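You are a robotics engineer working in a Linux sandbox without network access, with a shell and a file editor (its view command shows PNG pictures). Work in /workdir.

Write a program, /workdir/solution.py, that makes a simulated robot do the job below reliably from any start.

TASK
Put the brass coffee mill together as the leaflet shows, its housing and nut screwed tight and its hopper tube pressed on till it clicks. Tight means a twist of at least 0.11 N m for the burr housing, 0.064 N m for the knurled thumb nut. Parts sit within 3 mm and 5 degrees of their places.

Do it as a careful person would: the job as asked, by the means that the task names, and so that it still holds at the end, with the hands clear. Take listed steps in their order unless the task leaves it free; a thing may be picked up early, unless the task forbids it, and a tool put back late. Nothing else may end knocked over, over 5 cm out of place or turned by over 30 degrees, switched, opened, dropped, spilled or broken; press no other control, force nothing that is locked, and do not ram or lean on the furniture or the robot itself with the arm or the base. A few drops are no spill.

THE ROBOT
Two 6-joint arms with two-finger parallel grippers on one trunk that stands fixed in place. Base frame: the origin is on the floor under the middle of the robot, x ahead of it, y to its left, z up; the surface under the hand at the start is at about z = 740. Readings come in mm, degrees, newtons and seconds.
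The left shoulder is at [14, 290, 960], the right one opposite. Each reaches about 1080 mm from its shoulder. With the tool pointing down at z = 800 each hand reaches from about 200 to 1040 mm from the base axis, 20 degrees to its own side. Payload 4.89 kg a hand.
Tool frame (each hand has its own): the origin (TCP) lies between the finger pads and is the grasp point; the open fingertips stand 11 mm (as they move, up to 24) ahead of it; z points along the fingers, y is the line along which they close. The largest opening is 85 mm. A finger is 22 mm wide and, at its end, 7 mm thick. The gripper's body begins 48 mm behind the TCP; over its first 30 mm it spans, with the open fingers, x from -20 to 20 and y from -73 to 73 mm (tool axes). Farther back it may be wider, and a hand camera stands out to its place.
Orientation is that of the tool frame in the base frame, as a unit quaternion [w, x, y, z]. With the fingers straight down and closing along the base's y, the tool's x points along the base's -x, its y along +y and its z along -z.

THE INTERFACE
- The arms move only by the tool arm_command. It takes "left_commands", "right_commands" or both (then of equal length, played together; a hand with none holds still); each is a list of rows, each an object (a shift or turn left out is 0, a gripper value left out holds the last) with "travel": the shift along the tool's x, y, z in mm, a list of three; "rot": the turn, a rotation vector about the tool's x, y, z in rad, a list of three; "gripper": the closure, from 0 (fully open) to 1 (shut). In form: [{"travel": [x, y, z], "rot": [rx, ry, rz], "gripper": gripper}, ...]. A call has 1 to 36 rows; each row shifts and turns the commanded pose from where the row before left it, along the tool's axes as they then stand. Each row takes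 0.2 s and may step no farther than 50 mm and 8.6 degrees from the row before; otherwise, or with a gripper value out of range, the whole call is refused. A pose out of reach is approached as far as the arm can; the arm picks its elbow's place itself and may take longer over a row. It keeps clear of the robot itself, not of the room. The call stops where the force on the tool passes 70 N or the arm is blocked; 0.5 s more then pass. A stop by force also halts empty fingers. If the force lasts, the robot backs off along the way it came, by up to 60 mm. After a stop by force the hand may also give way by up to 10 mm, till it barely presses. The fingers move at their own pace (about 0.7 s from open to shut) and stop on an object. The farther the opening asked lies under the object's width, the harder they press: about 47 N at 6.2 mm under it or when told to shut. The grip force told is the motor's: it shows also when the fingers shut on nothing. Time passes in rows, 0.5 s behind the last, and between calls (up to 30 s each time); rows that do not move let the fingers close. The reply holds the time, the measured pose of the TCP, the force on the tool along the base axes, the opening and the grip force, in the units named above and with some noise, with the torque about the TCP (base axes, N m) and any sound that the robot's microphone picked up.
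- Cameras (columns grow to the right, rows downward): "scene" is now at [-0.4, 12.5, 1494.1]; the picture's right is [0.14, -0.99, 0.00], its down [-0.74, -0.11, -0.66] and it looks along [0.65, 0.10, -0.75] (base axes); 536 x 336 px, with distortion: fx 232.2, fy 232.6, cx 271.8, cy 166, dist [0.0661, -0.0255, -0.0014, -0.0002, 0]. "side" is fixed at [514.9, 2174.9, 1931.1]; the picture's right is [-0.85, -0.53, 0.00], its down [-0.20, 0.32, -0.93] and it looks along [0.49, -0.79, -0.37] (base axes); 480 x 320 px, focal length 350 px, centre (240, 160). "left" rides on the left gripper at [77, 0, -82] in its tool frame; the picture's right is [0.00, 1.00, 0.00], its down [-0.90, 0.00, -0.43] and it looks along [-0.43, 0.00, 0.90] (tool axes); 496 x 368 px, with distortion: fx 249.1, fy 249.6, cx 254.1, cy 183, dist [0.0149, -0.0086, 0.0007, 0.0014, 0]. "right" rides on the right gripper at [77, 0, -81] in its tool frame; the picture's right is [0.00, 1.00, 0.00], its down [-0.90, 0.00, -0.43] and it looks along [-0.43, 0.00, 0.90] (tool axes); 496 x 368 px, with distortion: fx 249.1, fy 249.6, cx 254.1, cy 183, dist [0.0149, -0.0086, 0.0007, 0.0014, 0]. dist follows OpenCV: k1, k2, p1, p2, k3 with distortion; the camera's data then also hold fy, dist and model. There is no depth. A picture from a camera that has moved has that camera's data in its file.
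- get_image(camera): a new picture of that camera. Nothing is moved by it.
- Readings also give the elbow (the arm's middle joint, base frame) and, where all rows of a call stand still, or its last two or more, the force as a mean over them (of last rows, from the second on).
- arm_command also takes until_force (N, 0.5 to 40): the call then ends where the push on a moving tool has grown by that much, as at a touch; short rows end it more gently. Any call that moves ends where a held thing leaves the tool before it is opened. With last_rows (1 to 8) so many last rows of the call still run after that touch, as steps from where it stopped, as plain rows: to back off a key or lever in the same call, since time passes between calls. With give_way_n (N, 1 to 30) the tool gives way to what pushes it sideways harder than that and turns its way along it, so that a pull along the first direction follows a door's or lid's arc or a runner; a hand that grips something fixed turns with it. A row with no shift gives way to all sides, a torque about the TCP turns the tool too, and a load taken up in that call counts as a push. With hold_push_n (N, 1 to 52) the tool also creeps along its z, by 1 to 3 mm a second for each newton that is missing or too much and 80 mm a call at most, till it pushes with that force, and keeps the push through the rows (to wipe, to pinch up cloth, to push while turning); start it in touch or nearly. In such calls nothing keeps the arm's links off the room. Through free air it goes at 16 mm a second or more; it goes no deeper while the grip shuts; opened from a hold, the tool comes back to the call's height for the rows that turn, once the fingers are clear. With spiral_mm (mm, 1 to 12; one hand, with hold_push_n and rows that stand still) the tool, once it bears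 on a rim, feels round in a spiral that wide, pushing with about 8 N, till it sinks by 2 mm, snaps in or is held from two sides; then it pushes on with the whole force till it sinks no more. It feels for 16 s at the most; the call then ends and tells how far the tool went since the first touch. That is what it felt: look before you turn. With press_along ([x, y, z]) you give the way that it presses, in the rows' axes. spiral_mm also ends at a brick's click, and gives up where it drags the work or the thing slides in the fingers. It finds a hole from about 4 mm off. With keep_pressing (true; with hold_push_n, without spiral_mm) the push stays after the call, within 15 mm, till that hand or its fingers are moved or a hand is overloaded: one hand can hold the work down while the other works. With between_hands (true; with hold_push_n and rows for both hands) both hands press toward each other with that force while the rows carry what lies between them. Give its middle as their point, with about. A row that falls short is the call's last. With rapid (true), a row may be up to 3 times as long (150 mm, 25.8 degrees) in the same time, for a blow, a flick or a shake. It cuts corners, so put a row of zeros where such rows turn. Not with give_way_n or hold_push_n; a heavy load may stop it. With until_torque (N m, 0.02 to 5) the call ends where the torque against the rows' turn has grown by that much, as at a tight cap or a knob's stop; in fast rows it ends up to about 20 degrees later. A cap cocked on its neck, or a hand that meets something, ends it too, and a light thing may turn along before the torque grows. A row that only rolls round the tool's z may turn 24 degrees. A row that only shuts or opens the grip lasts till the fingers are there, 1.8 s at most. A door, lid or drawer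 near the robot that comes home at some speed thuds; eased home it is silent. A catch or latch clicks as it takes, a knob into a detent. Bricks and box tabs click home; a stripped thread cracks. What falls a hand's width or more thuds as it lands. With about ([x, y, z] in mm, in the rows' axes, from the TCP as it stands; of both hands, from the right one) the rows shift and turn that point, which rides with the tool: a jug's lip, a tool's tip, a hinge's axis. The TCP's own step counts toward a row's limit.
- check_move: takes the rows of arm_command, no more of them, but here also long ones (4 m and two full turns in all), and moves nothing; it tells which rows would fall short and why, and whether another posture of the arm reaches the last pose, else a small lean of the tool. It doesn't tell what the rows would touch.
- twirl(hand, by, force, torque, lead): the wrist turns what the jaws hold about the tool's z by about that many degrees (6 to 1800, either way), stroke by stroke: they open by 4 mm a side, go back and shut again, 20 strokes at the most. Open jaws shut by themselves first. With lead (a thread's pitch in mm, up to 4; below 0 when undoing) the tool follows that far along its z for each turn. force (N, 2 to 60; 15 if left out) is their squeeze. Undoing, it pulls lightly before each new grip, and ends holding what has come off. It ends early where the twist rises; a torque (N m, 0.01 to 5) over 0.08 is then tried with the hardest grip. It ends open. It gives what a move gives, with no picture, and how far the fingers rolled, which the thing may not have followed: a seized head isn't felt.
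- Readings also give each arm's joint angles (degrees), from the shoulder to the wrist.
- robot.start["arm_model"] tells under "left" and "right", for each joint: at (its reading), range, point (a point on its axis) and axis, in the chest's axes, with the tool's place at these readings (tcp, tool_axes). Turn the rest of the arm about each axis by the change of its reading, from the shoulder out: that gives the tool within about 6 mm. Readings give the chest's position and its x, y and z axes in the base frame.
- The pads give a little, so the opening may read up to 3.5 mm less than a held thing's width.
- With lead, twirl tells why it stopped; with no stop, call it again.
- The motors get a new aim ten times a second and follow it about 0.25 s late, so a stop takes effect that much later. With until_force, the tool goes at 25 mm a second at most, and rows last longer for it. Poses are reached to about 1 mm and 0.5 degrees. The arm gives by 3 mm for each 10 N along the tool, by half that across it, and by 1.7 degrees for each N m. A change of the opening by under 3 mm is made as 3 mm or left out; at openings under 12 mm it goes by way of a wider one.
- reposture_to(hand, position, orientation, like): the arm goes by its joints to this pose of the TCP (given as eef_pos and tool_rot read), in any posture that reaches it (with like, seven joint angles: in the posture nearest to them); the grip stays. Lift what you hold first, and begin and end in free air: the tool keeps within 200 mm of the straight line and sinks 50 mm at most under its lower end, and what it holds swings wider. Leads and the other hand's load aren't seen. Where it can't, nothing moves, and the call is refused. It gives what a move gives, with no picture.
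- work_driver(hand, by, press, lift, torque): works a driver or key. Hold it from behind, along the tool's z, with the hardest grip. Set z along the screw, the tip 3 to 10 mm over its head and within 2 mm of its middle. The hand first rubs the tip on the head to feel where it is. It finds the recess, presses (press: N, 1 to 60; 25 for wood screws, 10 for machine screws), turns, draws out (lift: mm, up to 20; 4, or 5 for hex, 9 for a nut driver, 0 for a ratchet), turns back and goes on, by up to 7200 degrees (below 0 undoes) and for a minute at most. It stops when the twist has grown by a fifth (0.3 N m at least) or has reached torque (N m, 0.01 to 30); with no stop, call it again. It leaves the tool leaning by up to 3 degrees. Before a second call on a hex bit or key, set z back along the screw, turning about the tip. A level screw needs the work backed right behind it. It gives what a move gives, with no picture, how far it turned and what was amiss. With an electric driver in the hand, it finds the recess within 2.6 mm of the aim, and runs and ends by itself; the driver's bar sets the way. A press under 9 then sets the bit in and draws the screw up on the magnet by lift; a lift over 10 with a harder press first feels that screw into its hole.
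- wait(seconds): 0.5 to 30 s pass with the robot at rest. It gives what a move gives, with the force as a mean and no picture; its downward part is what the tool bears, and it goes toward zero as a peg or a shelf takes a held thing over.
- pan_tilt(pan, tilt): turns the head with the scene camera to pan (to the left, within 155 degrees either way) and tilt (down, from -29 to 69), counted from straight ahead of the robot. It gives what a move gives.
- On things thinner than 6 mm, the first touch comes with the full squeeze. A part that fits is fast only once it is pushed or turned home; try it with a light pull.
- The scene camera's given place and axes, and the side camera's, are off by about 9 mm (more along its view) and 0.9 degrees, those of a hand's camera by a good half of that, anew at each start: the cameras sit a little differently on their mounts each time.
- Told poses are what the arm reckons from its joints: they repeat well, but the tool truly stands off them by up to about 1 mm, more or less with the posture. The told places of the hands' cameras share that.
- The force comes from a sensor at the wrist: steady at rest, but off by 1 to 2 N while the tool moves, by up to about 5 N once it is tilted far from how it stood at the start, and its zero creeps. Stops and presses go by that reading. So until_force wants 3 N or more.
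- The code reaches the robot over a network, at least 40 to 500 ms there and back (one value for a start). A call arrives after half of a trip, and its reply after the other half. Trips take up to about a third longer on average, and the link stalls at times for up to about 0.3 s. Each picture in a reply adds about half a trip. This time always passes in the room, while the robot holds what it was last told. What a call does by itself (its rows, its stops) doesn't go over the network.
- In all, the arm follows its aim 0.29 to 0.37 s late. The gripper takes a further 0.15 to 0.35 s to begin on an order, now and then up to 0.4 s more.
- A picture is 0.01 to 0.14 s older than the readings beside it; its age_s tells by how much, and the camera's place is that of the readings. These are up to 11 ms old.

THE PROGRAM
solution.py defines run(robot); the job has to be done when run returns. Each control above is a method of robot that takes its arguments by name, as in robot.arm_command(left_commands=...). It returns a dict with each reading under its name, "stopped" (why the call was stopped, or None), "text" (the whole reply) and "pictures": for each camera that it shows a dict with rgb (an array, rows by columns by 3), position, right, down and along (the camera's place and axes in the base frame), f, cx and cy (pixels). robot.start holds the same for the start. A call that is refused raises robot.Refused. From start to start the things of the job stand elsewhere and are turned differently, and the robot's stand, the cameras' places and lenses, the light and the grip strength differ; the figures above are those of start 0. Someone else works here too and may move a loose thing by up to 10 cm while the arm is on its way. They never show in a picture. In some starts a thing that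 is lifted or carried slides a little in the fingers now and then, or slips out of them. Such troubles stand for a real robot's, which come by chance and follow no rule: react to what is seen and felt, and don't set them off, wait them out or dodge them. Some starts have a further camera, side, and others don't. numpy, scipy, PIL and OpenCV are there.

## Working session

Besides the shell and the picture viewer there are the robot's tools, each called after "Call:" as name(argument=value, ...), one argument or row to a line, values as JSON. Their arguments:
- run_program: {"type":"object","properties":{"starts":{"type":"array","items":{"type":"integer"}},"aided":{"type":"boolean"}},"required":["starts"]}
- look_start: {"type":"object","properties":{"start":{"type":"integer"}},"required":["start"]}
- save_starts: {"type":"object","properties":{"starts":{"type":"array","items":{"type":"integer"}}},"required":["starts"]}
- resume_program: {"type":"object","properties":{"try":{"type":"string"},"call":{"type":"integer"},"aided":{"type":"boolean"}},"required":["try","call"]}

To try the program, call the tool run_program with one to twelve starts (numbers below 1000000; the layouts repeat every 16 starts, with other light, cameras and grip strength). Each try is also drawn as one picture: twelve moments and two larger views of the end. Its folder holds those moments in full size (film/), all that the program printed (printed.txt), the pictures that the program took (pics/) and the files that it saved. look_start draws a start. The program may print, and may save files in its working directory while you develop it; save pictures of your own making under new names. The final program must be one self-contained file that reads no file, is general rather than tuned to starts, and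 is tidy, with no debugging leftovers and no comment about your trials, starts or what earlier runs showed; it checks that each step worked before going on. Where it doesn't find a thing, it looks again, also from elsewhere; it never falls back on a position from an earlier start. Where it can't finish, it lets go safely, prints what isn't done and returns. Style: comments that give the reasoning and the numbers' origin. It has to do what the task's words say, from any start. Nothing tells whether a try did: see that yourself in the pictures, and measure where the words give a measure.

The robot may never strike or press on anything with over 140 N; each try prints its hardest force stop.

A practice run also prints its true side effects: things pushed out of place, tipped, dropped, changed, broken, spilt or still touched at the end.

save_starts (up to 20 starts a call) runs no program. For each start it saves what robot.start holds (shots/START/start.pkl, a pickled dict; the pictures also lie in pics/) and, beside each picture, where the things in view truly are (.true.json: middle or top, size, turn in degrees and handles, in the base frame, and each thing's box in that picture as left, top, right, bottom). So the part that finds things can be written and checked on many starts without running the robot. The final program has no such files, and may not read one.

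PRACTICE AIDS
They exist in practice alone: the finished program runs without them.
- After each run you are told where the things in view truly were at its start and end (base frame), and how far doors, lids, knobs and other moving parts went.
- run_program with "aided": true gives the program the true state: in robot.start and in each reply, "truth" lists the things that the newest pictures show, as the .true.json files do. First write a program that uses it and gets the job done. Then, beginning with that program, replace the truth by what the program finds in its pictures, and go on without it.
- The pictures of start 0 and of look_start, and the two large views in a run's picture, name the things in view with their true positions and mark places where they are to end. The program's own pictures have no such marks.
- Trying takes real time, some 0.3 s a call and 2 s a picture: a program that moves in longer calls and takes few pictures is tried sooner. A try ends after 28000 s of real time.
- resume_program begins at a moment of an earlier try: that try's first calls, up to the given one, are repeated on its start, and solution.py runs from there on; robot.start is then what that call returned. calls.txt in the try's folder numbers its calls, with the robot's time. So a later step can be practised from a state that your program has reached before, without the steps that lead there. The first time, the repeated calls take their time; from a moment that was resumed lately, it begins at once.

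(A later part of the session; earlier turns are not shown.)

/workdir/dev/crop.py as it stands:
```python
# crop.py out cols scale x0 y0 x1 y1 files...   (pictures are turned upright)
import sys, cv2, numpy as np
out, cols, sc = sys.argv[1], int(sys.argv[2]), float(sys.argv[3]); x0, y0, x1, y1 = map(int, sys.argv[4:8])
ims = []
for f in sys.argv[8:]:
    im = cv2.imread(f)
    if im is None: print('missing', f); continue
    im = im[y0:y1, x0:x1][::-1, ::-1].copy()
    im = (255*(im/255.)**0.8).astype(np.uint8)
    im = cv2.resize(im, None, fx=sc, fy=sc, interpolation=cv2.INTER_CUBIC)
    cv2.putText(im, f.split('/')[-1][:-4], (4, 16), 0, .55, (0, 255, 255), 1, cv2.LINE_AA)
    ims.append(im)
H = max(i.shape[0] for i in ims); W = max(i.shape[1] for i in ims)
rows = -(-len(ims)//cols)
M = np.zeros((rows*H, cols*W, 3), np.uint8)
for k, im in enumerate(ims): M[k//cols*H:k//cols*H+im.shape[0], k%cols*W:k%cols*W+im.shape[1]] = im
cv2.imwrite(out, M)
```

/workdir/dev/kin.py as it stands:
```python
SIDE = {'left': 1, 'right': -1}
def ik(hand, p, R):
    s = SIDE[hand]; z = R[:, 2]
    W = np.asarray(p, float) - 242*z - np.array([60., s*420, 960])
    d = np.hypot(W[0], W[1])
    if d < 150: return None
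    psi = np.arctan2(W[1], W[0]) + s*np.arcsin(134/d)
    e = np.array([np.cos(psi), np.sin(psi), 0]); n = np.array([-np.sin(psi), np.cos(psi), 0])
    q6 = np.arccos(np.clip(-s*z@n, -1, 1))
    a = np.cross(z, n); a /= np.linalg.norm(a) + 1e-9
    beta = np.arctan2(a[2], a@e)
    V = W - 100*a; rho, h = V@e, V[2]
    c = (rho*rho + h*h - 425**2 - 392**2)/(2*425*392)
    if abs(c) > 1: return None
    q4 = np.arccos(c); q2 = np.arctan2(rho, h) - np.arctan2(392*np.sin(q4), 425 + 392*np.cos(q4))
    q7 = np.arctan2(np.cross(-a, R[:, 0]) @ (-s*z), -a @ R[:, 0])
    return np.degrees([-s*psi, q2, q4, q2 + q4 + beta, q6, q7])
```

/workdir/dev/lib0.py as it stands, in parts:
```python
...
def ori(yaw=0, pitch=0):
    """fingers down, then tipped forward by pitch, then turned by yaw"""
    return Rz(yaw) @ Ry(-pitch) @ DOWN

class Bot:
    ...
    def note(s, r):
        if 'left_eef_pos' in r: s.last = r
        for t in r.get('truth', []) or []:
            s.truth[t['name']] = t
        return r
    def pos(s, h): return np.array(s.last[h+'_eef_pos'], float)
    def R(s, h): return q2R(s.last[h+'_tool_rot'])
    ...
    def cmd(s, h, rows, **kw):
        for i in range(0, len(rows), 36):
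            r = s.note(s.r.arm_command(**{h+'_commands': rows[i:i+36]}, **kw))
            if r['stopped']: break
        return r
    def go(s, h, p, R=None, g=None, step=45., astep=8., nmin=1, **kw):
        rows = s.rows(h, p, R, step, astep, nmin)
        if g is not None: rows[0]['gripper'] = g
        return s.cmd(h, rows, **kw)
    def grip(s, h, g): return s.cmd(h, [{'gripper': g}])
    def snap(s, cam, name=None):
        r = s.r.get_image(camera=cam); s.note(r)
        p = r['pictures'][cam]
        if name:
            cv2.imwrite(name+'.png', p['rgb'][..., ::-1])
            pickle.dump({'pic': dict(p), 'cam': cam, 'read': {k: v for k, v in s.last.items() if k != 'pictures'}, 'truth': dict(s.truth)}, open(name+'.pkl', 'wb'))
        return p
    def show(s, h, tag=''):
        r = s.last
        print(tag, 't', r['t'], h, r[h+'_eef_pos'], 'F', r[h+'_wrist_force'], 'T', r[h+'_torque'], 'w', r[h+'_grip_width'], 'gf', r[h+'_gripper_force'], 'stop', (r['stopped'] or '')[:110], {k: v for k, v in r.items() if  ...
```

Call:
run_program(
  starts=[8],
  aided=true,
)

```text
start 8: the program ran to its end; ended at 121 s after 67 calls; force stops 0; side effects: none; picture: runs/006_start8/film.png
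truly, at the start (base frame, mm): mill cup middle [627.0, 138.0, 762.0], turned -147.0 degrees; burr spindle middle [659.0, -31.0, 813.0], turned -117.0 degrees; ring burr middle [528.0, -56.0, 752.0], turned 120.0 degrees; domed lid middle [750.0, 133.0, 750.0], turned 141.0 degrees; mill crank middle [732.0, -210.0, 756.0], turned -124.0 degrees; burr housing middle [704.0, 406.0, 756.0], turned 176.0 degrees; hopper tube middle [601.0, 359.0, 765.0], turned -160.0 degrees; knurled thumb nut middle [821.0, 202.0, 746.0], turned 157.0 degrees; spindle block middle [659.0, -31.0, 749.0], turned -117.0 degrees
truly, at the end (base frame, mm): mill cup middle [628.0, 139.0, 762.0], turned -147.0 degrees; burr spindle middle [659.0, -31.0, 813.0], turned -117.0 degrees; ring burr middle [528.0, -56.0, 752.0], turned 120.0 degrees; domed lid middle [750.0, 133.0, 750.0], turned 142.0 degrees; mill crank middle [732.0, -210.0, 756.0], turned -124.0 degrees; burr housing middle [703.0, 406.0, 756.0], turned 176.0 degrees; hopper tube middle [601.0, 359.0, 765.0], turned -160.0 degrees; knurled thumb nut middle [821.0, 201.0, 746.0], turned 150.0 degrees; leaflet middle [971.0, 97.0, 873.0], turned -82.0 degrees; spindle block middle [659.0, -31.0, 749.0], turned -117.0 degrees
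 t 5.5 right [599.9, -18.9, 1073.7] F [-1.6, 1.2, -1.5] T [0.07, -0.17, -0.2] w 85.2 gf 0.1 stop  
[ 601.  -129.3 1057.2]
housing t 13.9 left [704.2, 406.3, 778.0] F [0.0, 0.7, 0.5] T [-0.02, 0.02, 0.04] w 50.8 gf 41.6 stop  
lifted t 16.3 left [704.0, 406.0, 899.8] F [-0.2, 1.0, -1.8] T [-0.14, 0.0, -0.01] w 50.8 gf 42.1 stop  
shown t 21.3 left [599.7, 20.9, 1074.2] F [-0.2, 0.8, -1.3] T [-0.1, -0.01, -0.01] w 50.8 gf 42.5 stop  
lid t 43.7 left [750.1, 133.0, 766.0] F [-0.6, 1.4, 2.7] T [-0.11, -0.07, 0.04] w 50.8 gf 42.2 stop  
lifted t 46.3 left [749.9, 132.3, 899.0] F [-0.8, 1.0, -0.6] T [-0.12, -0.11, -0.01] w 50.8 gf 42.0 stop  
shown t 50.7 left [599.7, 19.8, 1067.7] F [-0.3, 2.0, -1.5] T [-0.29, -0.01, 0.02] w 50.8 gf 42.7 stop  
cup t 72.7 left [626.4, 138.7, 795.4] F [-1.1, 0.5, 0.3] T [-0.06, -0.08, 0.04] w 50.0 gf 41.8 stop  
lifted t 75.0 left [627.3, 138.3, 899.6] F [-0.3, 0.8, -2.8] T [-0.12, -0.02, -0.01] w 50.0 gf 42.3 stop  
shown t 80.0 left [600.1, 20.7, 1084.1] F [-0.1, 1.2, -2.0] T [-0.15, 0.0, 0.01] w 50.0 gf 42.3 stop  
nut t 102.2 left [820.4, 201.0, 767.9] F [-0.3, 0.9, 0.7] T [-0.13, -0.05, 0.02] w 20.0 gf 42.8 stop  
lifted t 104.8 left [820.9, 203.1, 900.3] F [-0.4, 1.0, -1.1] T [-0.14, -0.06, 0.02] w 20.0 gf 42.9 stop  
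shown t 109.2 left [601.0, 20.2, 1075.4] F [0.0, 1.4, -0.7] T [-0.2, 0.03, 0.01] w 19.5 gf 43.3 stop
```

```bash
cd /workdir; R=runs/006_start8; python3 dev/crop.py pics/m.png 4 2.8 184 90 324 250 $R/{housing,lid,cup,nut}_side.png;  python3 dev/crop.py pics/m2.png 4 1.8 144 110 364 330 $R/{housing,lid,cup,nut}_held.png; python3 -c "
import cv2,numpy as np
a=cv2.imread('pics/m.png');b=cv2.imread('pics/m2.png');w=min(a.shape[1],b.shape[1]);cv2.imwrite('pics/m.png',np.vstack([a[:,:w],b[:,:w]]))"
```

```text
(no output)
```

View /workdir/pics/m.png

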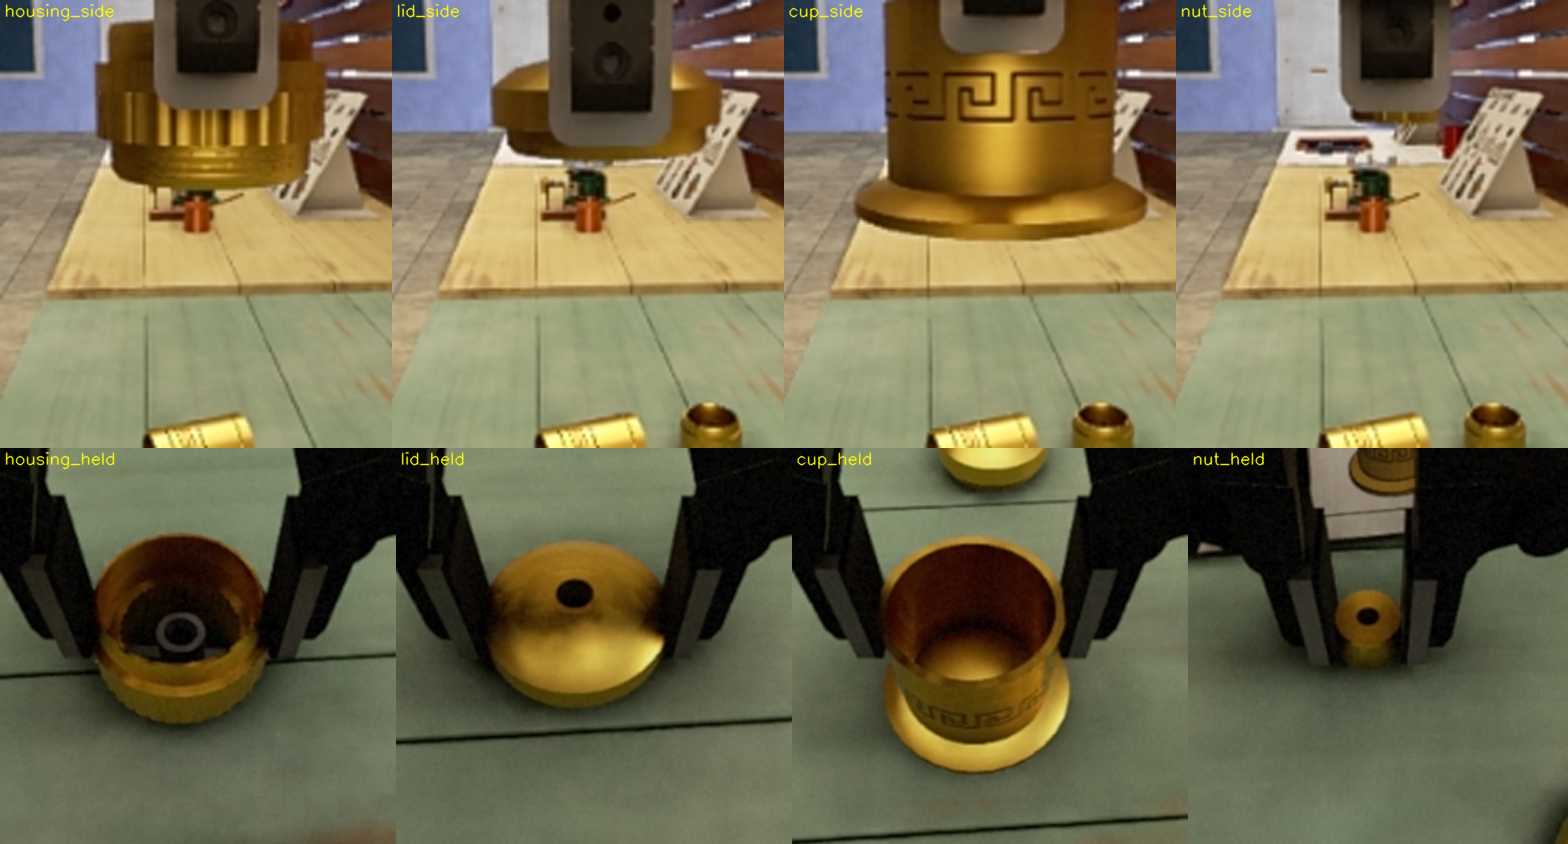

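```bash
cd /workdir; cat >> dev/lib0.py <<'EOF'
def G(w): return 1 - w/85.2
def tr(b, *names):
    for n in names:
        for k, t in b.truth.items():
            if n in k and 'block' not in k: print('    ', k, t['centre'], 'yaw', t['yaw'], 'tilt', t['tilt'], t['foot_top_z'], {a: c for a, c in t.items() if a not in ('name','centre','size','yaw','tilt','foot_top_z','box')} or '')
def C(b, n): return np.array([t['centre'] for k, t in b.truth.items() if n in k and 'block' not in k][0])
def extra(b):
    for l in b.last['text'].split('\n'):
        if not l.startswith(('t:', 'left', 'right', 'chest', 'head')): print('   >>', l[:300])
EOF
cat > dev/e5.py <<'EOF'
def run(robot):
    b = Bot(robot); h = 'left'
    b.go('right', [500, -350, 1050], ori(0,0))
    t = C(b, 'housing'); c = C(b, 'cup')
    b.go(h, [t[0], t[1], 900], ori(0), g=G(66)); b.go(h, [t[0], t[1], 773], step=25); b.grip(h, 1); b.show(h, 'grip')
    b.go(h, [t[0], t[1], 900], step=25)
    b.go(h, [c[0], c[1], 900], ori(80)); b.go(h, [c[0], c[1], 826], step=25); b.show(h, 'above'); tr(b, 'housing', 'cup')
    b.cmd(h, [{'travel': [0,0,1]}]*25, until_force=5); b.show(h, 'touch'); extra(b); tr(b, 'housing', 'cup')
    b.cmd(h, [{}]*5, hold_push_n=12); b.show(h, 'push'); extra(b); tr(b, 'housing', 'cup')
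    for i in range(5):
        b.cmd(h, [{'rot': [0,0,np.radians(10)]}]*4, hold_push_n=12); b.show(h, 'turn'); extra(b); tr(b, 'housing', 'cup')
    b.snap(h, 'a')
EOF
cat dev/lib0.py dev/kin.py dev/e5.py > solution.py
```

```text
(no output)
```

Call:
run_program(
  starts=[8],
  aided=true,
)

```text
start 8: the program ran to its end; ended at 30 s after 15 calls; force stops 0; side effects: gmill housing is still touched; picture: runs/007_start8/film.png
truly, at the start (base frame, mm): mill cup middle [627.0, 138.0, 762.0], turned -147.0 degrees; burr spindle middle [659.0, -31.0, 813.0], turned -117.0 degrees; ring burr middle [528.0, -56.0, 752.0], turned 120.0 degrees; domed lid middle [750.0, 133.0, 750.0], turned 141.0 degrees; mill crank middle [732.0, -210.0, 756.0], turned -124.0 degrees; burr housing middle [704.0, 406.0, 756.0], turned 176.0 degrees; hopper tube middle [601.0, 359.0, 765.0], turned -160.0 degrees; knurled thumb nut middle [821.0, 202.0, 746.0], turned 157.0 degrees; spindle block middle [659.0, -31.0, 749.0], turned -117.0 degrees
truly, at the end (base frame, mm): mill cup middle [627.0, 138.0, 762.0], turned -147.0 degrees; burr spindle middle [659.0, -31.0, 813.0], turned -117.0 degrees; ring burr middle [528.0, -56.0, 752.0], turned 120.0 degrees; domed lid middle [750.0, 133.0, 750.0], turned 141.0 degrees; mill crank middle [732.0, -210.0, 756.0], turned -124.0 degrees; burr housing middle [627.0, 138.0, 795.0], turned 57.0 degrees; hopper tube middle [601.0, 359.0, 765.0], turned -160.0 degrees; spindle block middle [659.0, -31.0, 749.0], turned -117.0 degrees; leaflet middle [971.0, 97.0, 873.0], turned -82.0 degrees
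27.4, 138.0, 813.0] F [-1.5, 1.2, 0.0] T [-0.15, -0.15, 0.01] w 50.8 gf 42.6 stop stopped in row 14 (left hand): the force on the tool changed by as much as was asked; the commanded pose now l 
   >> stopped in row 14 (left hand): the force on the tool changed by as much as was asked; the commanded pose now lies on the row's line, as far along as the tool got
     burr housing [627.0, 138.0, 797.0] yaw -104.0 tilt 0 [780.0, 813.0] 
     mill cup [627.0, 138.0, 763.0] yaw -147.0 tilt 0 [740.0, 785.0] 
     espresso cup [1027.0, 687.0, 769.0] yaw -86.0 tilt 0 [740.0, 799.0] 
push t 20.9 left [627.4, 138.0, 812.9] F [-4.0, 2.5, 11.2] T [-0.16, -0.03, 0.01] w 50.8 gf 42.7 stop  
     burr housing [627.0, 138.0, 797.0] yaw -104.0 tilt 0 [780.0, 813.0] 
     mill cup [627.0, 138.0, 762.0] yaw -147.0 tilt 0 [740.0, 785.0] 
     espresso cup [1027.0, 687.0, 769.0] yaw -86.0 tilt 0 [740.0, 799.0] 
turn t 22.6 left [627.5, 137.9, 812.7] F [-2.7, 2.3, 8.4] T [-0.17, 0.11, 0.05] w 50.8 gf 42.3 stop  
     burr housing [627.0, 138.0, 796.0] yaw -143.0 tilt 0 [780.0, 813.0] 
     mill cup [627.0, 138.0, 762.0] yaw -147.0 tilt 0 [740.0, 785.0] 
     espresso cup [1027.0, 687.0, 769.0] yaw -86.0 tilt 0 [740.0, 799.0] 
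turn t 24.3 left [627.6, 137.8, 812.5] F [-3.2, 2.2, 11.5] T [-0.1, 0.16, 0.06] w 50.8 gf 42.7 stop  
     burr housing [627.0, 138.0, 796.0] yaw 176.0 tilt 0 [780.0, 813.0] 
     mill cup [627.0, 138.0, 762.0] yaw -147.0 tilt 0 [740.0, 785.0] 
     espresso cup [1027.0, 687.0, 769.0] yaw -86.0 tilt 0 [740.0, 799.0] 
turn t 26.0 left [627.6, 137.7, 812.2] F [-2.9, 2.4, 8.8] T [-0.18, 0.06, 0.05] w 50.8 gf 42.4 stop  
     burr housing [627.0, 138.0, 796.0] yaw 136.0 tilt 0 [779.0, 812.0] 
     mill cup [627.0, 138.0, 762.0] yaw -147.0 tilt 0 [740.0, 785.0] 
     espresso cup [1027.0, 687.0, 769.0] yaw -86.0 tilt 0 [740.0, 799.0] 
turn t 27.7 left [627.5, 137.7, 811.9] F [-2.8, -1.0, 11.5] T [-0.07, 0.14, 0.06] w 50.8 gf 42.5 stop  
     burr housing [627.0, 138.0, 796.0] yaw 96.0 tilt 0 [779.0, 812.0] 
     mill cup [627.0, 138.0, 762.0] yaw -147.0 tilt 0 [740.0, 785.0] 
     espresso cup [1027.0, 687.0, 769.0] yaw -86.0 tilt 0 [740.0, 799.0] 
turn t 29.4 left [627.4, 137.7, 811.7] F [-3.2, -1.1, 11.5] T [-0.03, 0.06, 0.07] w 50.8 gf 42.7 stop  
     burr housing [627.0, 138.0, 795.0] yaw 57.0 tilt 0 [779.0, 812.0] 
     mill cup [627.0, 138.0, 762.0] yaw -147.0 tilt 0 [740.0, 785.0] 
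     espresso cup [1027.0, 687.0, 769.0] yaw -86.0 tilt 0 [740.0, 799.0]
```

```bash
cd /workdir; sed -i "s/if n in k and 'block' not in k: print/if n in k and 'block' not in k and 'espresso' not in k: print/; s/if n in k and 'block' not in k\]/if n in k and 'block' not in k and 'espresso' not in k]/" dev/lib0.py; cat > dev/e5.py <<'EOF'
def run(robot):
    b = Bot(robot); h = 'left'
    for k in range(3):
        b.grip(h, G(60)); b.show(h, 'open'); tr(b, 'housing')
        b.cmd(h, [{'rot': [0,0,np.radians(-20)]}]*9); b.grip(h, 1); b.show(h, 'regrip')
        b.cmd(h, [{}]*4, hold_push_n=25)
        for i in range(3):
            r = b.cmd(h, [{'rot': [0,0,np.radians(5)]}]*12, hold_push_n=25, until_torque=.15); b.show(h, 'turn'); 
            if r['stopped']: extra(b); break
        tr(b, 'housing', 'cup')
        if r['stopped']: break
    for i in range(12):
        r = b.cmd(h, [{'rot': [0,0,np.radians(2)]}]*2+[{}]*3, hold_push_n=40); b.show(h, 'more'); extra(b); tr(b, 'housing')
    tr(b, 'cup')
EOF
cat dev/lib0.py dev/kin.py dev/e5.py > solution.py
```

```text
(no output)
```

Call:
resume_program(
  try="runs/007_start8",
  call=14,
  aided=true,
)

```text
start 8: the program ran to its end; ended at 62 s after 17 calls; force stops 0; side effects: gmill cup is still touched; gmill housing is still touched; picture: runs/008_start8/film.png
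truly, at the start (base frame, mm): mill cup middle [627.0, 138.0, 762.0], turned -147.0 degrees; burr spindle middle [659.0, -31.0, 813.0], turned -117.0 degrees; ring burr middle [528.0, -56.0, 752.0], turned 120.0 degrees; domed lid middle [750.0, 133.0, 750.0], turned 141.0 degrees; mill crank middle [732.0, -210.0, 756.0], turned -124.0 degrees; burr housing middle [704.0, 406.0, 756.0], turned 176.0 degrees; hopper tube middle [601.0, 359.0, 765.0], turned -160.0 degrees; knurled thumb nut middle [821.0, 202.0, 746.0], turned 157.0 degrees; spindle block middle [659.0, -31.0, 749.0], turned -117.0 degrees
truly, at the end (base frame, mm): mill cup middle [630.0, 136.0, 762.0], turned -175.0 degrees; burr spindle middle [659.0, -31.0, 813.0], turned -117.0 degrees; ring burr middle [528.0, -56.0, 752.0], turned 120.0 degrees; domed lid middle [750.0, 133.0, 750.0], turned 141.0 degrees; mill crank middle [732.0, -210.0, 756.0], turned -124.0 degrees; burr housing middle [630.0, 136.0, 795.0], turned 0.0 degrees; hopper tube middle [601.0, 359.0, 765.0], turned -160.0 degrees; knurled thumb nut middle [821.0, 202.0, 746.0], turned 157.0 degrees; spindle block middle [659.0, -31.0, 749.0], turned -117.0 degrees; leaflet middle [971.0, 97.0, 873.0], turned -82.0 degrees
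torque grew by the amount asked; the commanded pose is now the measured one 
   >> stopped in row 2 (left hand): the torque grew by the amount asked; the commanded pose is now the measured one
     burr housing [628.0, 138.0, 795.0] yaw 55.0 tilt 0 [779.0, 812.0] 
     mill cup [628.0, 138.0, 762.0] yaw -147.0 tilt 0 [740.0, 785.0] 
more t 41.4 left [628.9, 137.6, 804.8] F [-8.0, 2.4, 40.0] T [-0.02, 0.25, 0.21] w 50.8 gf 42.3 stop  
     burr housing [628.0, 137.0, 795.0] yaw 51.0 tilt 0 [779.0, 812.0] 
more t 43.3 left [629.1, 137.5, 804.8] F [-8.2, 1.8, 40.4] T [0.02, 0.07, 0.2] w 50.8 gf 42.0 stop  
     burr housing [629.0, 137.0, 795.0] yaw 47.0 tilt 0 [779.0, 812.0] 
more t 45.2 left [629.2, 137.5, 804.8] F [-7.6, 1.9, 39.9] T [0.04, 0.2, 0.2] w 50.8 gf 42.5 stop  
     burr housing [629.0, 137.0, 795.0] yaw 43.0 tilt 0 [779.0, 812.0] 
more t 47.1 left [629.5, 137.7, 789.0] F [-2.5, 2.3, 20.0] T [-0.09, 0.09, -0.04] w 50.0 gf 40.1 stop  
     burr housing [629.0, 137.0, 795.0] yaw 33.0 tilt 0 [779.0, 812.0] 
more t 49.0 left [630.1, 137.4, 775.1] F [-3.1, 1.9, 32.1] T [-0.16, -0.05, 0.16] w 50.0 gf 40.4 stop  
     burr housing [629.0, 137.0, 795.0] yaw 28.0 tilt 0 [779.0, 812.0] 
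more t 50.9 left [630.3, 137.2, 774.9] F [-4.6, 2.0, 40.8] T [-0.31, 0.45, 0.33] w 50.0 gf 40.7 stop  
     burr housing [629.0, 136.0, 795.0] yaw 25.0 tilt 0 [779.0, 812.0] 
more t 52.8 left [630.7, 136.4, 775.0] F [-2.4, -0.2, 37.4] T [-0.53, 0.19, 0.36] w 50.5 gf 40.7 stop  
     burr housing [630.0, 136.0, 795.0] yaw 21.0 tilt 0 [779.0, 812.0] 
more t 54.7 left [630.8, 136.1, 774.9] F [-4.9, -1.8, 43.1] T [0.39, 0.73, 0.45] w 50.5 gf 41.6 stop  
     burr housing [630.0, 136.0, 795.0] yaw 17.0 tilt 0 [779.0, 812.0] 
more t 56.6 left [631.1, 136.3, 774.8] F [-5.1, -1.3, 41.7] T [0.5, 0.5, 0.48] w 50.5 gf 42.2 stop  
     burr housing [630.0, 136.0, 795.0] yaw 13.0 tilt 0 [779.0, 812.0] 
more t 58.5 left [631.2, 136.3, 774.5] F [-4.9, -0.3, 40.3] T [-0.02, 0.11, 0.48] w 50.5 gf 42.4 stop  
     burr housing [630.0, 136.0, 795.0] yaw 8.0 tilt 0 [779.0, 812.0] 
more t 60.4 left [630.9, 136.1, 774.4] F [-5.0, -1.2, 42.4] T [-0.07, 0.38, 0.42] w 50.5 gf 42.7 stop  
     burr housing [630.0, 136.0, 795.0] yaw 4.0 tilt 0 [779.0, 812.0] 
more t 62.3 left [631.2, 136.4, 774.4] F [-3.9, -1.2, 40.4] T [0.42, 0.37, 0.38] w 50.5 gf 42.7 stop  
     burr housing [630.0, 136.0, 795.0] yaw 0.0 tilt 0 [779.0, 812.0] 
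     mill cup [630.0, 136.0, 762.0] yaw -175.0 tilt 0 [740.0, 785.0]
```

```bash
cd /workdir; head -6 runs/008_start8/printed.txt | cut -c1-200
```

```text
open t 31.9 left [627.4, 137.7, 811.9] F [-0.1, 0.9, 0.5] T [-0.13, 0.0, 0.05] w 60.5 gf 0.1 stop  
     burr housing [627.0, 138.0, 795.0] yaw 57.0 tilt 0 [779.0, 812.0] 
regrip t 36.7 left [627.8, 138.2, 806.8] F [-0.2, 0.4, 0.7] T [-0.07, -0.04, 0.02] w 50.8 gf 41.8 stop  
turn t 39.5 left [628.1, 138.2, 805.0] F [-0.5, 2.4, 1.6] T [-0.2, -0.1, -0.02] w 50.8 gf 42.0 stop stopped in row 2 (left hand): the torque grew by the amount asked; the commanded pose is now the mea
   >> stopped in row 2 (left hand): the torque grew by the amount asked; the commanded pose is now the measured one
     burr housing [628.0, 138.0, 795.0] yaw 55.0 tilt 0 [779.0, 812.0] 
```

```bash
cd /workdir; cat > dev/e5.py <<'EOF'
def run(robot):
    b = Bot(robot); h = 'left'
    for k in range(3):
        p = b.pos(h)
        b.grip(h, G(60)); 
        b.cmd(h, [{'rot': [0,0,np.radians(-20)]}]*6+[{}]*3); b.show(h, 'back'); b.go(h, [p[0], p[1], 811]); b.grip(h, 1); b.note(robot.wait(seconds=1)); b.show(h, 'regrip')
        for i in range(6):
            r = b.cmd(h, [{'rot': [0,0,np.radians(5)]}]*4+[{}]*3, hold_push_n=[10,20,25][k]); r = b.last
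            t = b.truth
            print(r[h+'_eef_pos'], r[h+'_wrist_force'], r[h+'_torque'], t['burr housing']['yaw'], t['mill cup']['yaw'], t['burr housing']['foot_top_z'], r['stopped']); extra(b)
EOF
cat dev/lib0.py dev/kin.py dev/e5.py > solution.py
```

```text
(no output)
```

Call:
resume_program(
  try="runs/007_start8",
  call=14,
  aided=true,
)

```text
start 8: the program ran to its end; ended at 100 s after 33 calls; force stops 0; side effects: gmill cup is still touched; gmill housing is still touched; picture: runs/009_start8/film.png
truly, at the start (base frame, mm): mill cup middle [627.0, 138.0, 762.0], turned -147.0 degrees; burr spindle middle [659.0, -31.0, 813.0], turned -117.0 degrees; ring burr middle [528.0, -56.0, 752.0], turned 120.0 degrees; domed lid middle [750.0, 133.0, 750.0], turned 141.0 degrees; mill crank middle [732.0, -210.0, 756.0], turned -124.0 degrees; burr housing middle [704.0, 406.0, 756.0], turned 176.0 degrees; hopper tube middle [601.0, 359.0, 765.0], turned -160.0 degrees; knurled thumb nut middle [821.0, 202.0, 746.0], turned 157.0 degrees; spindle block middle [659.0, -31.0, 749.0], turned -117.0 degrees
truly, at the end (base frame, mm): mill cup middle [629.0, 136.0, 762.0], turned 119.0 degrees; burr spindle middle [659.0, -31.0, 813.0], turned -117.0 degrees; ring burr middle [528.0, -56.0, 752.0], turned 120.0 degrees; domed lid middle [750.0, 133.0, 750.0], turned 141.0 degrees; mill crank middle [732.0, -210.0, 756.0], turned -124.0 degrees; burr housing middle [629.0, 136.0, 794.0], turned 71.0 degrees; hopper tube middle [601.0, 359.0, 765.0], turned -160.0 degrees; spindle block middle [659.0, -31.0, 749.0], turned -117.0 degrees; leaflet middle [971.0, 97.0, 873.0], turned -82.0 degrees
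back t 34.6 left [627.2, 138.2, 806.7] F [-0.1, 1.5, 0.0] T [-0.22, -0.01, 0.01] w 60.5 gf 0.1 stop  
regrip t 39.6 left [627.2, 137.9, 810.9] F [-0.1, 1.0, -0.1] T [-0.13, 0.01, 0.01] w 50.0 gf 42.8 stop  
[627.3, 137.9, 810.7] [-3.1, 1.7, 9.2] [-0.08, 0.0, 0.03] 37.0 -147.0 [779.0, 812.0] None
[627.3, 138.0, 810.6] [-3.3, 1.6, 8.6] [-0.05, -0.02, 0.04] 17.0 -147.0 [779.0, 812.0] None
[627.4, 138.0, 810.5] [-2.9, 2.0, 10.9] [-0.08, 0.16, 0.03] -3.0 -147.0 [779.0, 812.0] None
[627.4, 138.0, 810.4] [-3.2, 1.9, 11.0] [-0.08, 0.1, 0.03] -23.0 -147.0 [779.0, 812.0] None
[627.5, 138.0, 810.3] [-2.7, 2.1, 9.3] [-0.15, 0.08, 0.04] -43.0 -147.0 [778.0, 811.0] None
[627.6, 137.8, 810.1] [-2.5, 1.8, 8.9] [-0.08, 0.09, 0.04] -63.0 -147.0 [778.0, 811.0] None
back t 57.8 left [627.6, 138.1, 805.7] F [0.0, 0.8, -0.5] T [-0.12, 0.01, 0.03] w 59.5 gf 0.0 stop  
regrip t 62.8 left [627.5, 137.2, 811.0] F [0.1, 0.8, -0.1] T [-0.14, 0.04, -0.01] w 50.8 gf 42.1 stop  
[628.1, 137.0, 809.3] [-5.5, 2.9, 19.4] [-0.14, 0.1, -0.03] -82.0 -147.0 [778.0, 811.0] None
[628.4, 136.5, 806.5] [-2.0, 0.6, 18.9] [-0.3, 0.01, 0.04] -97.0 -147.0 [778.0, 811.0] None
[628.2, 136.3, 806.3] [-5.4, 0.0, 19.5] [-0.13, 0.05, 0.05] -117.0 -147.0 [778.0, 811.0] None
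[627.9, 136.2, 806.2] [-4.4, -0.9, 19.8] [0.0, 0.23, 0.05] -137.0 -147.0 [778.0, 811.0] None
[627.7, 136.2, 806.1] [-4.6, 0.0, 20.2] [-0.1, 0.23, 0.04] -157.0 -147.0 [778.0, 811.0] None
[627.5, 136.3, 806.0] [-4.6, 0.3, 20.2] [-0.12, 0.26, 0.05] -177.0 -147.0 [778.0, 811.0] None
back t 81.2 left [627.8, 137.6, 796.6] F [-0.1, 0.8, -0.6] T [-0.1, -0.03, 0.01] w 59.5 gf 0.0 stop  
regrip t 86.4 left [627.4, 136.5, 811.3] F [-0.2, 1.2, -0.8] T [-0.19, -0.02, 0.01] w 50.8 gf 42.8 stop  
[628.6, 135.9, 805.3] [-2.0, 3.1, 19.9] [-0.1, 0.07, -0.02] 170.0 -147.0 [778.0, 811.0] None
[629.1, 135.6, 805.0] [-1.0, 1.1, 25.3] [-0.12, 0.03, 0.14] 150.0 -164.0 [778.0, 811.0] None
[629.0, 135.3, 804.9] [-0.7, -0.5, 25.0] [-0.08, 0.21, 0.28] 131.0 178.0 [778.0, 811.0] None
[629.3, 135.3, 804.8] [-1.0, 1.1, 25.3] [-0.16, -0.03, 0.31] 112.0 159.0 [778.0, 811.0] None
[629.9, 136.0, 804.8] [-1.1, 2.7, 25.0] [-0.05, 0.05, 0.33] 92.0 139.0 [778.0, 811.0] None
[629.2, 135.7, 804.6] [-1.6, 0.2, 25.1] [-0.05, -0.02, 0.29] 71.0 119.0 [778.0, 811.0] None
```

```bash
cd /workdir; cut -c1-150 runs/009*/printed.txt
```

```text
back t 34.6 left [627.2, 138.2, 806.7] F [-0.1, 1.5, 0.0] T [-0.22, -0.01, 0.01] w 60.5 gf 0.1 stop  
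regrip t 39.6 left [627.2, 137.9, 810.9] F [-0.1, 1.0, -0.1] T [-0.13, 0.01, 0.01] w 50.0 gf 42.8 stop  
[627.3, 137.9, 810.7] [-3.1, 1.7, 9.2] [-0.08, 0.0, 0.03] 37.0 -147.0 [779.0, 812.0] None
[627.3, 138.0, 810.6] [-3.3, 1.6, 8.6] [-0.05, -0.02, 0.04] 17.0 -147.0 [779.0, 812.0] None
[627.4, 138.0, 810.5] [-2.9, 2.0, 10.9] [-0.08, 0.16, 0.03] -3.0 -147.0 [779.0, 812.0] None
[627.4, 138.0, 810.4] [-3.2, 1.9, 11.0] [-0.08, 0.1, 0.03] -23.0 -147.0 [779.0, 812.0] None
[627.5, 138.0, 810.3] [-2.7, 2.1, 9.3] [-0.15, 0.08, 0.04] -43.0 -147.0 [778.0, 811.0] None
[627.6, 137.8, 810.1] [-2.5, 1.8, 8.9] [-0.08, 0.09, 0.04] -63.0 -147.0 [778.0, 811.0] None
back t 57.8 left [627.6, 138.1, 805.7] F [0.0, 0.8, -0.5] T [-0.12, 0.01, 0.03] w 59.5 gf 0.0 stop  
regrip t 62.8 left [627.5, 137.2, 811.0] F [0.1, 0.8, -0.1] T [-0.14, 0.04, -0.01] w 50.8 gf 42.1 stop  
[628.1, 137.0, 809.3] [-5.5, 2.9, 19.4] [-0.14, 0.1, -0.03] -82.0 -147.0 [778.0, 811.0] None
[628.4, 136.5, 806.5] [-2.0, 0.6, 18.9] [-0.3, 0.01, 0.04] -97.0 -147.0 [778.0, 811.0] None
[628.2, 136.3, 806.3] [-5.4, 0.0, 19.5] [-0.13, 0.05, 0.05] -117.0 -147.0 [778.0, 811.0] None
[627.9, 136.2, 806.2] [-4.4, -0.9, 19.8] [0.0, 0.23, 0.05] -137.0 -147.0 [778.0, 811.0] None
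[627.7, 136.2, 806.1] [-4.6, 0.0, 20.2] [-0.1, 0.23, 0.04] -157.0 -147.0 [778.0, 811.0] None
[627.5, 136.3, 806.0] [-4.6, 0.3, 20.2] [-0.12, 0.26, 0.05] -177.0 -147.0 [778.0, 811.0] None
back t 81.2 left [627.8, 137.6, 796.6] F [-0.1, 0.8, -0.6] T [-0.1, -0.03, 0.01] w 59.5 gf 0.0 stop  
regrip t 86.4 left [627.4, 136.5, 811.3] F [-0.2, 1.2, -0.8] T [-0.19, -0.02, 0.01] w 50.8 gf 42.8 stop  
[628.6, 135.9, 805.3] [-2.0, 3.1, 19.9] [-0.1, 0.07, -0.02] 170.0 -147.0 [778.0, 811.0] None
[629.1, 135.6, 805.0] [-1.0, 1.1, 25.3] [-0.12, 0.03, 0.14] 150.0 -164.0 [778.0, 811.0] None
[629.0, 135.3, 804.9] [-0.7, -0.5, 25.0] [-0.08, 0.21, 0.28] 131.0 178.0 [778.0, 811.0] None
[629.3, 135.3, 804.8] [-1.0, 1.1, 25.3] [-0.16, -0.03, 0.31] 112.0 159.0 [778.0, 811.0] None
[629.9, 136.0, 804.8] [-1.1, 2.7, 25.0] [-0.05, 0.05, 0.33] 92.0 139.0 [778.0, 811.0] None
[629.2, 135.7, 804.6] [-1.6, 0.2, 25.1] [-0.05, -0.02, 0.29] 71.0 119.0 [778.0, 811.0] None
```

```bash
cd /workdir
cat > dev/e5.py <<'EOF'
def run(robot):
    b = Bot(robot); h = 'left'
    b.grip(h, G(66)); b.cmd(h, [{'travel': [0,0,-25]}]*2); p = b.pos(h)
    b.go(h, [p[0], p[1], 960], ori(0)); c = C(b, 'housing'); s = C(b, 'spindle')
    b.go(h, [c[0]+25, c[1], 850], ori(0, -10)); b.snap(h, 'housing_on'); b.go(h, [p[0], p[1], 960], ori(0))
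    b.go(h, [s[0], s[1], 960], ori(0), g=G(30)); b.go(h, [s[0], s[1], 866], step=25); b.snap(h, 'sp_open'); b.grip(h, 1); b.show(h, 'grip'); tr(b, 'spindle')
    b.cmd(h, [{'travel': [0,0,-5]}]*5); b.show(h, 'lift'); tr(b, 'spindle')
    b.go(h, [s[0], s[1], 980]); b.snap(h, 'sp_held'); tr(b, 'spindle')
    b.go('right', [600, -330, 1100], ori(0,0))
    b.go(h, [600, 120, 1000]); b.go(h, [600, 20, 1150], ori(0))
    b.go('right', [600, -60, 1075], ori(90, 55)); b.snap('right', 'sp_side'); b.go(h, [600, 0, 1120], ori(0)); b.snap('right', 'sp_side2'); b.go(h, [600, 120, 1150], ori(0))
    b.go('right', [500, -330, 1100], ori(0,0))
    b.go(h, [c[0], c[1], 980]); b.go(h, [c[0], c[1], 935]); b.show(h, 'above'); tr(b, 'spindle', 'housing'); b.snap(h, 'sp_above')
    b.cmd(h, [{'travel': [0,0,1.5]}]*30, until_force=4); b.show(h, 'touch'); extra(b); tr(b, 'spindle', 'housing'); b.snap(h, 'sp_touch')
EOF
cat dev/lib0.py dev/kin.py dev/e5.py > solution.py; tail -4 runs/009*/calls.txt
```

```text
44 93.3 s arm_command
45 95.6 s arm_command
46 97.9 s arm_command
47 100.2 s arm_command
```

Call:
resume_program(
  try="runs/009_start8",
  call=44,
  aided=true,
)

```text
start 8: the program ran to its end; ended at 138 s after 27 calls; force stops 0; side effects: gmill spindle is still touched; picture: runs/010_start8/film.png
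truly, at the start (base frame, mm): mill cup middle [627.0, 138.0, 762.0], turned -147.0 degrees; burr spindle middle [659.0, -31.0, 813.0], turned -117.0 degrees; ring burr middle [528.0, -56.0, 752.0], turned 120.0 degrees; domed lid middle [750.0, 133.0, 750.0], turned 141.0 degrees; mill crank middle [732.0, -210.0, 756.0], turned -124.0 degrees; burr housing middle [704.0, 406.0, 756.0], turned 176.0 degrees; hopper tube middle [601.0, 359.0, 765.0], turned -160.0 degrees; knurled thumb nut middle [821.0, 202.0, 746.0], turned 157.0 degrees; spindle block middle [659.0, -31.0, 749.0], turned -117.0 degrees
truly, at the end (base frame, mm): mill cup middle [630.0, 137.0, 762.0], turned 178.0 degrees; burr spindle middle [630.0, 137.0, 849.0], turned -116.0 degrees; ring burr middle [528.0, -56.0, 752.0], turned 120.0 degrees; domed lid middle [750.0, 133.0, 750.0], turned 141.0 degrees; mill crank middle [732.0, -210.0, 756.0], turned -124.0 degrees; burr housing middle [630.0, 137.0, 794.0], turned 131.0 degrees; hopper tube middle [601.0, 359.0, 765.0], turned -160.0 degrees; knurled thumb nut middle [821.0, 202.0, 746.0], turned 157.0 degrees; spindle block middle [659.0, -31.0, 749.0], turned -117.0 degrees; leaflet middle [971.0, 97.0, 873.0], turned -82.0 degrees
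grip t 108.3 left [659.4, -31.3, 865.4] F [0.0, 1.6, 0.2] T [-0.23, -0.01, 0.02] w 8.8 gf 43.2 stop  
     burr spindle [659.0, -31.0, 813.0] yaw -117.0 tilt 0 [745.0, 881.0] 
lift t 110.2 left [659.2, -31.3, 890.5] F [-0.7, 1.0, -1.7] T [-0.16, -0.1, 0.01] w 8.8 gf 42.4 stop  
     burr spindle [659.0, -31.0, 838.0] yaw -117.0 tilt 0 [770.0, 906.0] 
     burr spindle [659.0, -31.0, 928.0] yaw -117.0 tilt 0 [860.0, 996.0] 
above t 130.7 left [630.2, 137.0, 934.7] F [-0.1, 1.3, -1.1] T [-0.19, -0.02, 0.02] w 8.8 gf 43.0 stop  
     burr spindle [630.0, 137.0, 882.0] yaw -116.0 tilt 0 [814.0, 950.0] 
     burr housing [630.0, 137.0, 794.0] yaw 131.0 tilt 0 [778.0, 811.0] 
touch t 137.1 left [630.2, 137.1, 901.0] F [0.5, 1.0, -0.5] T [-0.15, -0.01, 0.03] w 8.8 gf 42.9 stop stopped in row 26 (left hand): the force on the tool changed by as much as was asked; the commanded pose now l 
   >> stopped in row 26 (left hand): the force on the tool changed by as much as was asked; the commanded pose now lies on the row's line, as far along as the tool got
     burr spindle [630.0, 137.0, 849.0] yaw -116.0 tilt 0 [781.0, 917.0] 
     burr housing [630.0, 137.0, 794.0] yaw 131.0 tilt 0 [778.0, 811.0]
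```

```bash
cd /workdir; R=runs/010_start8; python3 dev/crop.py pics/m.png 4 1.9 154 20 354 330 $R/{sp_open,sp_held,sp_side,sp_side2,housing_on,sp_above,sp_touch}.png
```

```text
(no output)
```

View /workdir/pics/m.png

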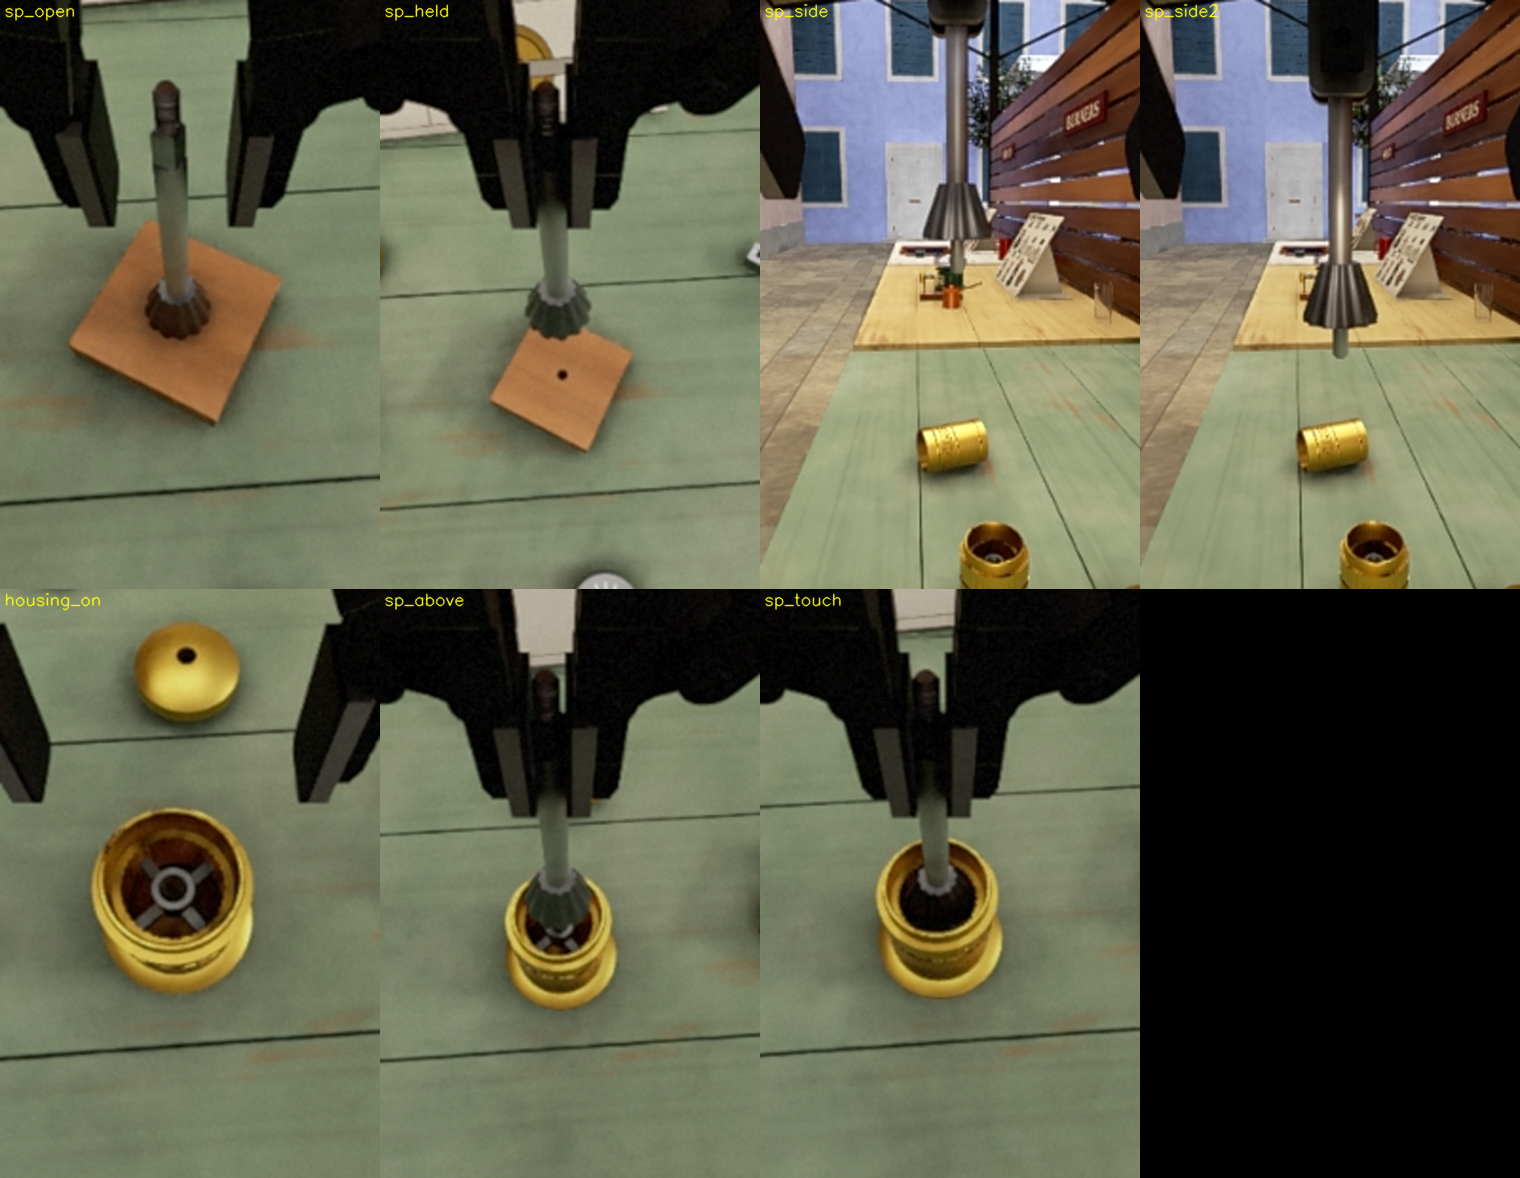

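```bash
cd /workdir
tail -3 runs/010*/calls.txt
cat > dev/e5.py <<'EOF'
def run(robot):
    b = Bot(robot); h = 'left'
    p = b.pos(h)
    for i in range(3):
        b.cmd(h, [{'travel': [0,0,1.5]}]+[{}]*3); b.show(h, 'press'); tr(b, 'spindle')
    b.cmd(h, [{'rot': [0,0,np.radians(5)]}]*4+[{}]*3); b.show(h, 'turn'); tr(b, 'spindle', 'cup')
    b.cmd(h, [{'travel': [0,0,-4.5]}]+[{}]*3); b.show(h, 'relax')
    b.cmd(h, [{'travel': [3,0,0]}]+[{}]*3); b.show(h, 'side'); tr(b, 'spindle', 'cup')
    b.cmd(h, [{'travel': [-3,0,0]}]+[{}]*3); b.show(h, 'side back'); tr(b, 'spindle', 'cup')
    b.grip(h, G(30)); b.cmd(h, [{'travel': [0,0,-25]}]*3); tr(b, 'spindle', 'cup'); b.snap(h, 'sp_in')
    b.go(h, [600, 350, 1050], ori(0))
    h = 'right'; t = C(b, 'ring'); c = C(b, 'housing'); R = ori(-30, 35)
    b.go(h, [t[0], t[1], 900], R, g=G(56)); b.go(h, [t[0], t[1], 800], R)
    p = t + [0,0,5] - 9*R[:,2]
    b.go(h, p, R, step=20); b.snap(h, 'ring_open'); b.grip(h, 1); b.show(h, 'grip'); tr(b, 'ring')
    off = b.pos(h) - t
    b.go(h, [p[0], p[1], 970]); b.snap(h, 'ring_held'); tr(b, 'ring')
    R2 = ori(40, 35); off2 = R2 @ R.T @ off
    b.go(h, np.array([c[0], c[1], 950]) + off2, R2); b.snap(h, 'ring_above'); tr(b, 'ring', 'spindle')
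    b.go(h, np.array([c[0], c[1], 835]) + off2, R2, step=5, until_force=4); b.show(h, 'down');  tr(b, 'ring', 'spindle'); b.snap(h, 'ring_low')
    b.go(h, np.array([c[0], c[1], 795]) + off2, R2, step=1.5, until_force=4); b.show(h, 'down');  tr(b, 'ring', 'spindle'); b.snap(h, 'ring_touch')
    b.grip(h, G(56)); tr(b, 'ring', 'spindle'); extra(b)
    b.cmd(h, [{'travel': [0,0,-25]}]*2); b.snap(h, 'ring_in'); tr(b, 'ring', 'spindle', 'cup')
EOF
cat dev/lib0.py dev/kin.py dev/e5.py > solution.py
```

```text
69 131.0 s get_image
70 137.1 s arm_command
71 137.4 s get_image
```

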